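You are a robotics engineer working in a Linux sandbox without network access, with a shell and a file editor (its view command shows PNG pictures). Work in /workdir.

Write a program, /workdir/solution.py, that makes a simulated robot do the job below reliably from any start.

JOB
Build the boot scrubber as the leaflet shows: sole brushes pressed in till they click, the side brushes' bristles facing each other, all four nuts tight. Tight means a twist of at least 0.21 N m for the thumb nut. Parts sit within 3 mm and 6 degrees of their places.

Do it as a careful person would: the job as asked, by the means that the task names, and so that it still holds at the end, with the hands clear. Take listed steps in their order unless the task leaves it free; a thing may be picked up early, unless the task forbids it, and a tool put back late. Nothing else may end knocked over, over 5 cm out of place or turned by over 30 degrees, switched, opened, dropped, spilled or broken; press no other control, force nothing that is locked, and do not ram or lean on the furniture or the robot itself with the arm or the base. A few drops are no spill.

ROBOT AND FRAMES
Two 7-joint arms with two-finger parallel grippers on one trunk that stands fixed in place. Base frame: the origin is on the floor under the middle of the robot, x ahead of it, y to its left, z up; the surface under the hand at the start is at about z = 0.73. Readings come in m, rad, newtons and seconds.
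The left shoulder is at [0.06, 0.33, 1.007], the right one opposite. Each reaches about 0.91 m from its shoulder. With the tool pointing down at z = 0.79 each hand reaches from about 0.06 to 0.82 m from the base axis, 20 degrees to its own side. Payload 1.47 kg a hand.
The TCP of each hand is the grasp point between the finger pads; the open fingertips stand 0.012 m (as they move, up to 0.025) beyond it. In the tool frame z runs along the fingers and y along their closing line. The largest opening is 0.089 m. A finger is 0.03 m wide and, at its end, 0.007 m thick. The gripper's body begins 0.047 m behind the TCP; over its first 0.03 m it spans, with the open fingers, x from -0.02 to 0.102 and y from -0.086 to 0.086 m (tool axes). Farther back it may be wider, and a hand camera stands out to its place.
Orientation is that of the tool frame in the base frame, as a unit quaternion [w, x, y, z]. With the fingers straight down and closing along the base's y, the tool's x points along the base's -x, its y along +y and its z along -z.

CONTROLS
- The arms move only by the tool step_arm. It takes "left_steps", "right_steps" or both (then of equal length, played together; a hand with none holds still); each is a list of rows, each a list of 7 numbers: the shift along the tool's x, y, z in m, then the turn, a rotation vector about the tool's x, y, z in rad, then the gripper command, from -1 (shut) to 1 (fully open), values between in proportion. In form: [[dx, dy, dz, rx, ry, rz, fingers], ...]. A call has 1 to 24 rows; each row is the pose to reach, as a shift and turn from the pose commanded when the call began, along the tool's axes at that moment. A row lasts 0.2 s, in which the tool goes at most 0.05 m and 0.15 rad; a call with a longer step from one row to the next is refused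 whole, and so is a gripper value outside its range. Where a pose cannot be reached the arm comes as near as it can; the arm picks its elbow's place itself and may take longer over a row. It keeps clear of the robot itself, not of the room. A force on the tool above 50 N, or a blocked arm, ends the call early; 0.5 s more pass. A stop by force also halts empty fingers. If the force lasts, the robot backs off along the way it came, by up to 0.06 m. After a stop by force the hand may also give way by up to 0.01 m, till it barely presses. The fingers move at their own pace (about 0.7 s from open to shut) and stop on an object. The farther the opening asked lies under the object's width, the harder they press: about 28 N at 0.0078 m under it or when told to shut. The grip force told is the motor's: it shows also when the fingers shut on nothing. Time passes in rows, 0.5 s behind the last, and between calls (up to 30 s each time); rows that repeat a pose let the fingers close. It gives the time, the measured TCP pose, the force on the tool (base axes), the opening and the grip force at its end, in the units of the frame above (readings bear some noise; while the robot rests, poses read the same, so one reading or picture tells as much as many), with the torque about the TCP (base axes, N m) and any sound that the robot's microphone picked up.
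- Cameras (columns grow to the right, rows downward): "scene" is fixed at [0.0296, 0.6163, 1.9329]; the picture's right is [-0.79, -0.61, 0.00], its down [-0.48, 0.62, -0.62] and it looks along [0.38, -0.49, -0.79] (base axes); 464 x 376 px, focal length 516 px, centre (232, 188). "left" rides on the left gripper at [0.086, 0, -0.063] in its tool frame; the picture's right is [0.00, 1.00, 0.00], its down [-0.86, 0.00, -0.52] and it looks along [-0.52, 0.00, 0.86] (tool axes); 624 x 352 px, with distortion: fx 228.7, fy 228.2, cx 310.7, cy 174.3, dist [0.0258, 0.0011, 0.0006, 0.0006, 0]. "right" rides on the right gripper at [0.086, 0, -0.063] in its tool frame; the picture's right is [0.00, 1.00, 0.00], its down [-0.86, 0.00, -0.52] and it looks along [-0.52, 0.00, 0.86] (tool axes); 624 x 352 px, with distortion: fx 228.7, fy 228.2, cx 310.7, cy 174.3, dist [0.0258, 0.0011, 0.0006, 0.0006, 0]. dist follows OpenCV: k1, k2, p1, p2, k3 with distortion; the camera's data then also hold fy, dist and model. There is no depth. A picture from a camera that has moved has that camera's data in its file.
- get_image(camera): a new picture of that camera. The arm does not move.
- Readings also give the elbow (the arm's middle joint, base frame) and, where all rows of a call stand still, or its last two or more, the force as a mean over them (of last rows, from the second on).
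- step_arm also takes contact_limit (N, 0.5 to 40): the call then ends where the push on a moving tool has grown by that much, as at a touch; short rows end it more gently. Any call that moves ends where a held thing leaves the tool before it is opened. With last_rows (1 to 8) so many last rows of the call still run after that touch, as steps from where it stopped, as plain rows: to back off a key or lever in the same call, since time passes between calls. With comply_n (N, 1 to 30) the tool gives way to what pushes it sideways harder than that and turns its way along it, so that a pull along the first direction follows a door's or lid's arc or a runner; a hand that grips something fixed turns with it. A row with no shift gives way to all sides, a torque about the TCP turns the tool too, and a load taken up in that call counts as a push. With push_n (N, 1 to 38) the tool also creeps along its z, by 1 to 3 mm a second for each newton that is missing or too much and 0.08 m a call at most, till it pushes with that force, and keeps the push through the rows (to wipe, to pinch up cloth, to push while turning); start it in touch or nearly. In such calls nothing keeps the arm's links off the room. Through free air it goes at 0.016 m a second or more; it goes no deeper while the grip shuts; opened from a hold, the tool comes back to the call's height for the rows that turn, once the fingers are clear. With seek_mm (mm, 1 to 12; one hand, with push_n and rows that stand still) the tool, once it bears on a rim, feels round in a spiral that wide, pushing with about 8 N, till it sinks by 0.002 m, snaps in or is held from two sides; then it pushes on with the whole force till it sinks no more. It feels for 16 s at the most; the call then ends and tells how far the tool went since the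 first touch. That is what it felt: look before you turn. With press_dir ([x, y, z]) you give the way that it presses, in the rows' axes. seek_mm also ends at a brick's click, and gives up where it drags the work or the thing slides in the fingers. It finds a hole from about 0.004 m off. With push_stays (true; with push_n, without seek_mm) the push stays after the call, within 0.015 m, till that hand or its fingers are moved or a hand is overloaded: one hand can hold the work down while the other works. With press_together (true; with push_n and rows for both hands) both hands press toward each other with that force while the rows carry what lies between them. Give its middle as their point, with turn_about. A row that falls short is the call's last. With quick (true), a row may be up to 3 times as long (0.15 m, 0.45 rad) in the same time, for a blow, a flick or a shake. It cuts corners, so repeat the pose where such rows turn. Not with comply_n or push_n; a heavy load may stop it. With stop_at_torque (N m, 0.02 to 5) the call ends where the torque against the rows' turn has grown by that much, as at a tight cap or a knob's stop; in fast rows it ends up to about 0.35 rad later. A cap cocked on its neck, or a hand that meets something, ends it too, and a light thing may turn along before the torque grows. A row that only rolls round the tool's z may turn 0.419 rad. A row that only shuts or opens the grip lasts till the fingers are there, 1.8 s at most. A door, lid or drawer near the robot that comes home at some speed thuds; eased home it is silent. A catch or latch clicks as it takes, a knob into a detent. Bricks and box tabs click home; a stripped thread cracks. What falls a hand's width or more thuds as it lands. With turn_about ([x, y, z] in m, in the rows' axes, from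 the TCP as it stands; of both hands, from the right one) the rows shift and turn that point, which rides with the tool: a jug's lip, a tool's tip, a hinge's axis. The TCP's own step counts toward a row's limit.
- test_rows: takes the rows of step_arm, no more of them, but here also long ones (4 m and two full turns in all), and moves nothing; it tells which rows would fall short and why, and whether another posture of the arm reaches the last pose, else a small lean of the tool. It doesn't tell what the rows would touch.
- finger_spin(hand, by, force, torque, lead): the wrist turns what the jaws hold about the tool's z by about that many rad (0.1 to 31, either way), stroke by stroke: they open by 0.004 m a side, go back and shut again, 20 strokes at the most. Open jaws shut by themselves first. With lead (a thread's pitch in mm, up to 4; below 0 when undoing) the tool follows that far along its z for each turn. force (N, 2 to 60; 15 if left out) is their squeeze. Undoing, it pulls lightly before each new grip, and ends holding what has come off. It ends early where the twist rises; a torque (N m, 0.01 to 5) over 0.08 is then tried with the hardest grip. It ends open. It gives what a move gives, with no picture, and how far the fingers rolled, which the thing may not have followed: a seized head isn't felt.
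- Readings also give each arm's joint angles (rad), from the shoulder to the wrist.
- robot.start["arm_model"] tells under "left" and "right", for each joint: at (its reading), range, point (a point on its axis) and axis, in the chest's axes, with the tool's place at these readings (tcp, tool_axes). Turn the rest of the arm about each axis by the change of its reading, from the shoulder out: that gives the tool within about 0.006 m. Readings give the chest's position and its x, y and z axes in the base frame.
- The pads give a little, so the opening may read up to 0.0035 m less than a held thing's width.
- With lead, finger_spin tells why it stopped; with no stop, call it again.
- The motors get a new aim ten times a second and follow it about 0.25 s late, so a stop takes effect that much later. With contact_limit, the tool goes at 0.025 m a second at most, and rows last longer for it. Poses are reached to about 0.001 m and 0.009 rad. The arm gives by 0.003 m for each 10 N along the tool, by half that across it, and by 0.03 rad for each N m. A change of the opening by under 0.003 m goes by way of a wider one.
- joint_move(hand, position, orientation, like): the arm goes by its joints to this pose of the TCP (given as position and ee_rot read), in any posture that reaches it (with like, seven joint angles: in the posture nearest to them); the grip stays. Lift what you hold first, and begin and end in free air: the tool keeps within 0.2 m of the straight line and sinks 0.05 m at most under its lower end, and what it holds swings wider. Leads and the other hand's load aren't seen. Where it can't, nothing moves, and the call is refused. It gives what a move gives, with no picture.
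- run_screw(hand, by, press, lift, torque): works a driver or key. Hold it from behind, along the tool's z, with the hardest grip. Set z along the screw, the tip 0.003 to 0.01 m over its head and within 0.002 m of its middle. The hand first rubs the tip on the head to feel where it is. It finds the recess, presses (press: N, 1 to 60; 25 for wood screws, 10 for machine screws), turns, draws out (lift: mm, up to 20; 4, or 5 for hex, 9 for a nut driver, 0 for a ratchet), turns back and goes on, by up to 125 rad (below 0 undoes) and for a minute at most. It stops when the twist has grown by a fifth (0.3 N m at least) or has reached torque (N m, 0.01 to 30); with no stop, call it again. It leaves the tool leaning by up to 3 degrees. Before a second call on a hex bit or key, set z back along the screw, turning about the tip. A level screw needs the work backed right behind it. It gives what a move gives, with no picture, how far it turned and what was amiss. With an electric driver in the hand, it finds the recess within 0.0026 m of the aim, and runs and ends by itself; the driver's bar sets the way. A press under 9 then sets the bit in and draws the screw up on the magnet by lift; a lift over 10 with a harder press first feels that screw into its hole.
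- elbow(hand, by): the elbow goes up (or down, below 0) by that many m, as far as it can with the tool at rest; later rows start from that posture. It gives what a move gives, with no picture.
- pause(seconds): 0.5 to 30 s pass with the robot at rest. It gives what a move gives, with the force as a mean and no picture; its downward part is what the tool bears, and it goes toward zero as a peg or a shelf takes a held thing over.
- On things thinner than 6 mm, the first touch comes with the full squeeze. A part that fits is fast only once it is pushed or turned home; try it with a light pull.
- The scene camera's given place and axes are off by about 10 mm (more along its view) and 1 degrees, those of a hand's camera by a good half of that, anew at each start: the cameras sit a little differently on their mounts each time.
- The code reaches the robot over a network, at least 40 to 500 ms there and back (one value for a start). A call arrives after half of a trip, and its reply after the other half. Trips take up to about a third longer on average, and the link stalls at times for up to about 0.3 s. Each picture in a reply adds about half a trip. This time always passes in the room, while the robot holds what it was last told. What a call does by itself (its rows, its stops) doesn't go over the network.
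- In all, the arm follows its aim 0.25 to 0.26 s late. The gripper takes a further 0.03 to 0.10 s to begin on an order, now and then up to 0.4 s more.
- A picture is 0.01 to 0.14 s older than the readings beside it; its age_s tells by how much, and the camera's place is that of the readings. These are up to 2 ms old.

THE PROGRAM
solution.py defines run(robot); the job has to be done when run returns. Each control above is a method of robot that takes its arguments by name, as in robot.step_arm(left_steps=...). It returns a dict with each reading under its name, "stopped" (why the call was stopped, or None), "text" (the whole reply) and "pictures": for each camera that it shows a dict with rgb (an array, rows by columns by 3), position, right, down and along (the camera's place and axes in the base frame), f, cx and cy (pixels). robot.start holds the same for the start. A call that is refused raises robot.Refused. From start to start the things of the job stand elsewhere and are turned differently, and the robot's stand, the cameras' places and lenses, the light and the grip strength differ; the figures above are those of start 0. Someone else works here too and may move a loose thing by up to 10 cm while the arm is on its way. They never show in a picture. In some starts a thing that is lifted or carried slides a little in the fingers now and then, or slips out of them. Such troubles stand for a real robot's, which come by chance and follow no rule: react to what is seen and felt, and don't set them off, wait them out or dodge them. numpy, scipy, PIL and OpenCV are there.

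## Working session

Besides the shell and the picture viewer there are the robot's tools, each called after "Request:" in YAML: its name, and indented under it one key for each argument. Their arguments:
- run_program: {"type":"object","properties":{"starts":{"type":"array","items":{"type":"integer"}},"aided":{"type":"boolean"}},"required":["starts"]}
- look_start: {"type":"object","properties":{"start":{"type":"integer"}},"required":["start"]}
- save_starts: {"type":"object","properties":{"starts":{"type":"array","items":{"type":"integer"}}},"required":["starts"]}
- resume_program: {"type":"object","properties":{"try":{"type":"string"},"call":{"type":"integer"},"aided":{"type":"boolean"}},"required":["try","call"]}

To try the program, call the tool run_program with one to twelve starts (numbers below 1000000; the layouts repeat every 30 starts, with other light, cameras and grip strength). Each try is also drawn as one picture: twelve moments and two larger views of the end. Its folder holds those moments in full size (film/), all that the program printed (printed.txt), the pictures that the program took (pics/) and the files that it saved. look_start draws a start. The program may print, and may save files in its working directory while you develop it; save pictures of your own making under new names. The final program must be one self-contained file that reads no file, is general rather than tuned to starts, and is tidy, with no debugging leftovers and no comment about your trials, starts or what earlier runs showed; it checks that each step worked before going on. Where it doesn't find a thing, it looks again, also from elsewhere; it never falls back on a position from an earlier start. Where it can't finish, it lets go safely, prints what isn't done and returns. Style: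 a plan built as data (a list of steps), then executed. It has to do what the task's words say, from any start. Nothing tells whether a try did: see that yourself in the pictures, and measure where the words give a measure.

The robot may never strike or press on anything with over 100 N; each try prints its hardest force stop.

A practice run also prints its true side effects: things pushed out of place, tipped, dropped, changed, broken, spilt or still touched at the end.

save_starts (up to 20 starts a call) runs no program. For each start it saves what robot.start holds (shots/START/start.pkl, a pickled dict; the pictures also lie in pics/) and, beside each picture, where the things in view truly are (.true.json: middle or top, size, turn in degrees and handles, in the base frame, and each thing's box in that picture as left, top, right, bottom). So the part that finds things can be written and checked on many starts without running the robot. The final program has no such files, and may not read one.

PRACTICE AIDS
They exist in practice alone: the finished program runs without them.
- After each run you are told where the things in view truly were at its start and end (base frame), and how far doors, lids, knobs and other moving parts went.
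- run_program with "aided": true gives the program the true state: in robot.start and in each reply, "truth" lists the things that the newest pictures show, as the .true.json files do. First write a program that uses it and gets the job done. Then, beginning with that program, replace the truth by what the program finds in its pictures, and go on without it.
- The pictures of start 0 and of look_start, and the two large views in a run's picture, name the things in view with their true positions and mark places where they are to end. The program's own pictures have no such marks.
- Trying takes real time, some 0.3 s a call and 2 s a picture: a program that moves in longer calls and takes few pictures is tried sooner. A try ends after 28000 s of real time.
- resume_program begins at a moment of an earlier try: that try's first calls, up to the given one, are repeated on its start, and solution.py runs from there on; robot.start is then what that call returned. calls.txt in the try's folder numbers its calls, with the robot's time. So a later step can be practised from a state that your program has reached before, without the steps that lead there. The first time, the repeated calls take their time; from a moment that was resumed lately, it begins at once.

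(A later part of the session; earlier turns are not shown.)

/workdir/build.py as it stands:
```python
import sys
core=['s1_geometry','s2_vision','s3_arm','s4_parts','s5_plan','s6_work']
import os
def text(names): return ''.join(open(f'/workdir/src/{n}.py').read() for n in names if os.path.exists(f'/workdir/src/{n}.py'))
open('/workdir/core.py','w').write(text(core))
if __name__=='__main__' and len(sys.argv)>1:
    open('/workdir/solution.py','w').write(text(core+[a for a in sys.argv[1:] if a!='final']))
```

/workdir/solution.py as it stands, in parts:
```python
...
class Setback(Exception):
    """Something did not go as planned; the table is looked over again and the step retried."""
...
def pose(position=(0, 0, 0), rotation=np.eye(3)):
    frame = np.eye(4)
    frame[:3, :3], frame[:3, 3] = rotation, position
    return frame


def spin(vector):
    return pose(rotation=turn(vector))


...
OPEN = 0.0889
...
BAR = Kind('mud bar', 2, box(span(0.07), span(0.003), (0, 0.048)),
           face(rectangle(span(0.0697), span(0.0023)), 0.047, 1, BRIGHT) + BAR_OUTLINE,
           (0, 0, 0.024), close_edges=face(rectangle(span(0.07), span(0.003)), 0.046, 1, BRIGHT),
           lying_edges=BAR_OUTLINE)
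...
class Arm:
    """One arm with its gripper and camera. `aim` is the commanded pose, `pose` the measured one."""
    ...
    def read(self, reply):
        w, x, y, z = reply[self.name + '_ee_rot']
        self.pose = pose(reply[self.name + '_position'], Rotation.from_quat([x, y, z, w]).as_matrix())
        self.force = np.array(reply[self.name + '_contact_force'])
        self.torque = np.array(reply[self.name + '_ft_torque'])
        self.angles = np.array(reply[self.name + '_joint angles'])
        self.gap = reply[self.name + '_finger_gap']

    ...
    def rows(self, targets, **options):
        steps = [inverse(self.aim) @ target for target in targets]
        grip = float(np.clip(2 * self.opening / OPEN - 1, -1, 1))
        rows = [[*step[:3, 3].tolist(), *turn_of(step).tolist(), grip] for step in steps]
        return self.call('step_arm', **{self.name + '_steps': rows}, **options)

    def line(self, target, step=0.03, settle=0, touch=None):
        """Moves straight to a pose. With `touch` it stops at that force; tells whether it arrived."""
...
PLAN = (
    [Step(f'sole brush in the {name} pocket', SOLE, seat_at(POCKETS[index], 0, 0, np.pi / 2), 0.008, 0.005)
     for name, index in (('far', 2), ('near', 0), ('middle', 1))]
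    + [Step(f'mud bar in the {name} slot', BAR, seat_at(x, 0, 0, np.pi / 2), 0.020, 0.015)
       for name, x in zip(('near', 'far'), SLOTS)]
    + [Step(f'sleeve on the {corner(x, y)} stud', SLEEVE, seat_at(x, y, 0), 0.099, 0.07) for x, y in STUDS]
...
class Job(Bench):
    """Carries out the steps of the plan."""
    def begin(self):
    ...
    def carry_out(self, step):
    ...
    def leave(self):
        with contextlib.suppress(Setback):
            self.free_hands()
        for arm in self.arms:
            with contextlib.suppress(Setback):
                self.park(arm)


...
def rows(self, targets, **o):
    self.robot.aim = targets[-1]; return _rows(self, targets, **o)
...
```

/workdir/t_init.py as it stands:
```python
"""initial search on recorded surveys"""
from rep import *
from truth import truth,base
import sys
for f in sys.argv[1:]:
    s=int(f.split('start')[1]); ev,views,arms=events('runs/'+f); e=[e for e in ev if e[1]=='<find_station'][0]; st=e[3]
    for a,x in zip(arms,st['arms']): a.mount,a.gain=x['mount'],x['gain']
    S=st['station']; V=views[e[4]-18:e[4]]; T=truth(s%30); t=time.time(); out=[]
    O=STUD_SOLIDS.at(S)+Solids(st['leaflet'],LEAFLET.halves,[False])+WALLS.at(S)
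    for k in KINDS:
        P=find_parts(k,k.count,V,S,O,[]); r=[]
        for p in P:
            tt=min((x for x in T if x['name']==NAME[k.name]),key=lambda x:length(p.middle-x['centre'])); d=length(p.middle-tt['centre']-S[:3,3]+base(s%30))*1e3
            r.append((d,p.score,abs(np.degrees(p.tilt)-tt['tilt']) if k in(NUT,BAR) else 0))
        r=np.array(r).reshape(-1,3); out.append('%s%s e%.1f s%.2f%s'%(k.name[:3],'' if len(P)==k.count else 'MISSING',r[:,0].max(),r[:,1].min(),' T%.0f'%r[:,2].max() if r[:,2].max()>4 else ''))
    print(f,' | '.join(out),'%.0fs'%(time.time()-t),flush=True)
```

```bash
cd /workdir; export OMP_NUM_THREADS=1 OPENBLAS_NUM_THREADS=1; cat > src/dev_drill.py <<'E'


# ---- development only: lets parts fall on the way, to practise picking them up again
CAP = 2600
_follow, _carry_out = Arm.follow, Job.carry_out
drill = dict(left=0, rng=None)
def follow(self, targets, touch):
    if drill['left'] > 0 and len(targets) > 8:
        drill['left'] -= 1
        k = int(drill['rng'].integers(2, len(targets)))
        if not _follow(self, targets[:k], touch): return False
        if self.held.kind is BAR:
            self.line(self.aim @ spin(drill['rng'].choice([-.25, .25]) * X), touch=8); targets, k = [self.aim], 0
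        self.opening = min(OPEN, self.gap + 0.035); self.rows(targets[k:k + 4]); self.aim = self.pose.copy()
        self.gap = 0.0
        print('drop', self.held.kind.name, 'call', self.robot.n)
        raise Setback('dropped')
    return _follow(self, targets, touch)
Arm.follow = follow
def _run(robot):
    job = Job(robot); job.begin(); rng = drill['rng'] = np.random.default_rng(int(job.station[0, 3] * 1e6))
    drops = [rng.choice([3, 4]), rng.choice([5, 6, 7, 8]), rng.choice([9, 10]), rng.choice([11, 12]), rng.choice([6, 9, 10, 13])]
    for i, step in enumerate(PLAN):
        drill['left'] = drops.count(i)
        try: job.carry_out(step)
        except Setback as e:
            print('FAILED', i, 'call', robot.n); break
    print('done', len(job.done))
    job.leave()
E
timeout 300 python fake.py 0 & timeout 300 python fake.py 11; wait; python build.py dev_rec dev_nospin dev_drill; python -c "import ast;ast.parse(open('solution.py').read())"; python t_init.py 015_start60 015_start86 013_start23| cut -c1-200
```

```text
0/0 soL0.6 soL0.6 soL0.1 muR0.2 muR0.6 slL0.5 slL0.5 slL1.2 slL0.5 siR0.2 siR0.5 thL0.0 thR0.1 thR0.0 thR0.0  sw42 el14 50s
015_start60 sol e0.5 s0.76 | mud e0.4 s0.70 | sle e0.7 s0.83 | sid e0.8 s0.55 | thu e0.6 s0.65 220s
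015_start86 sol e0.5 s0.76 | mud e0.3 s0.74 | sle e0.7 s0.83 | sid e0.5 s0.92 | thu e0.7 s0.64 56s
013_start23 sol e4.2 s0.58 | mud e0.5 s0.75 | sle e0.6 s0.90 | sid e1.0 s0.82 | thu e0.7 s0.76 100s
Traceback (most recent call last):
  File "/workdir/fake.py", line 2, in <module>
    from off import *
  File "/workdir/off.py", line 5, in <module>
    np.set_printoptions(suppress=True,linewidth=200,precision=4)
    ^^
NameError: name 'np' is not defined
```

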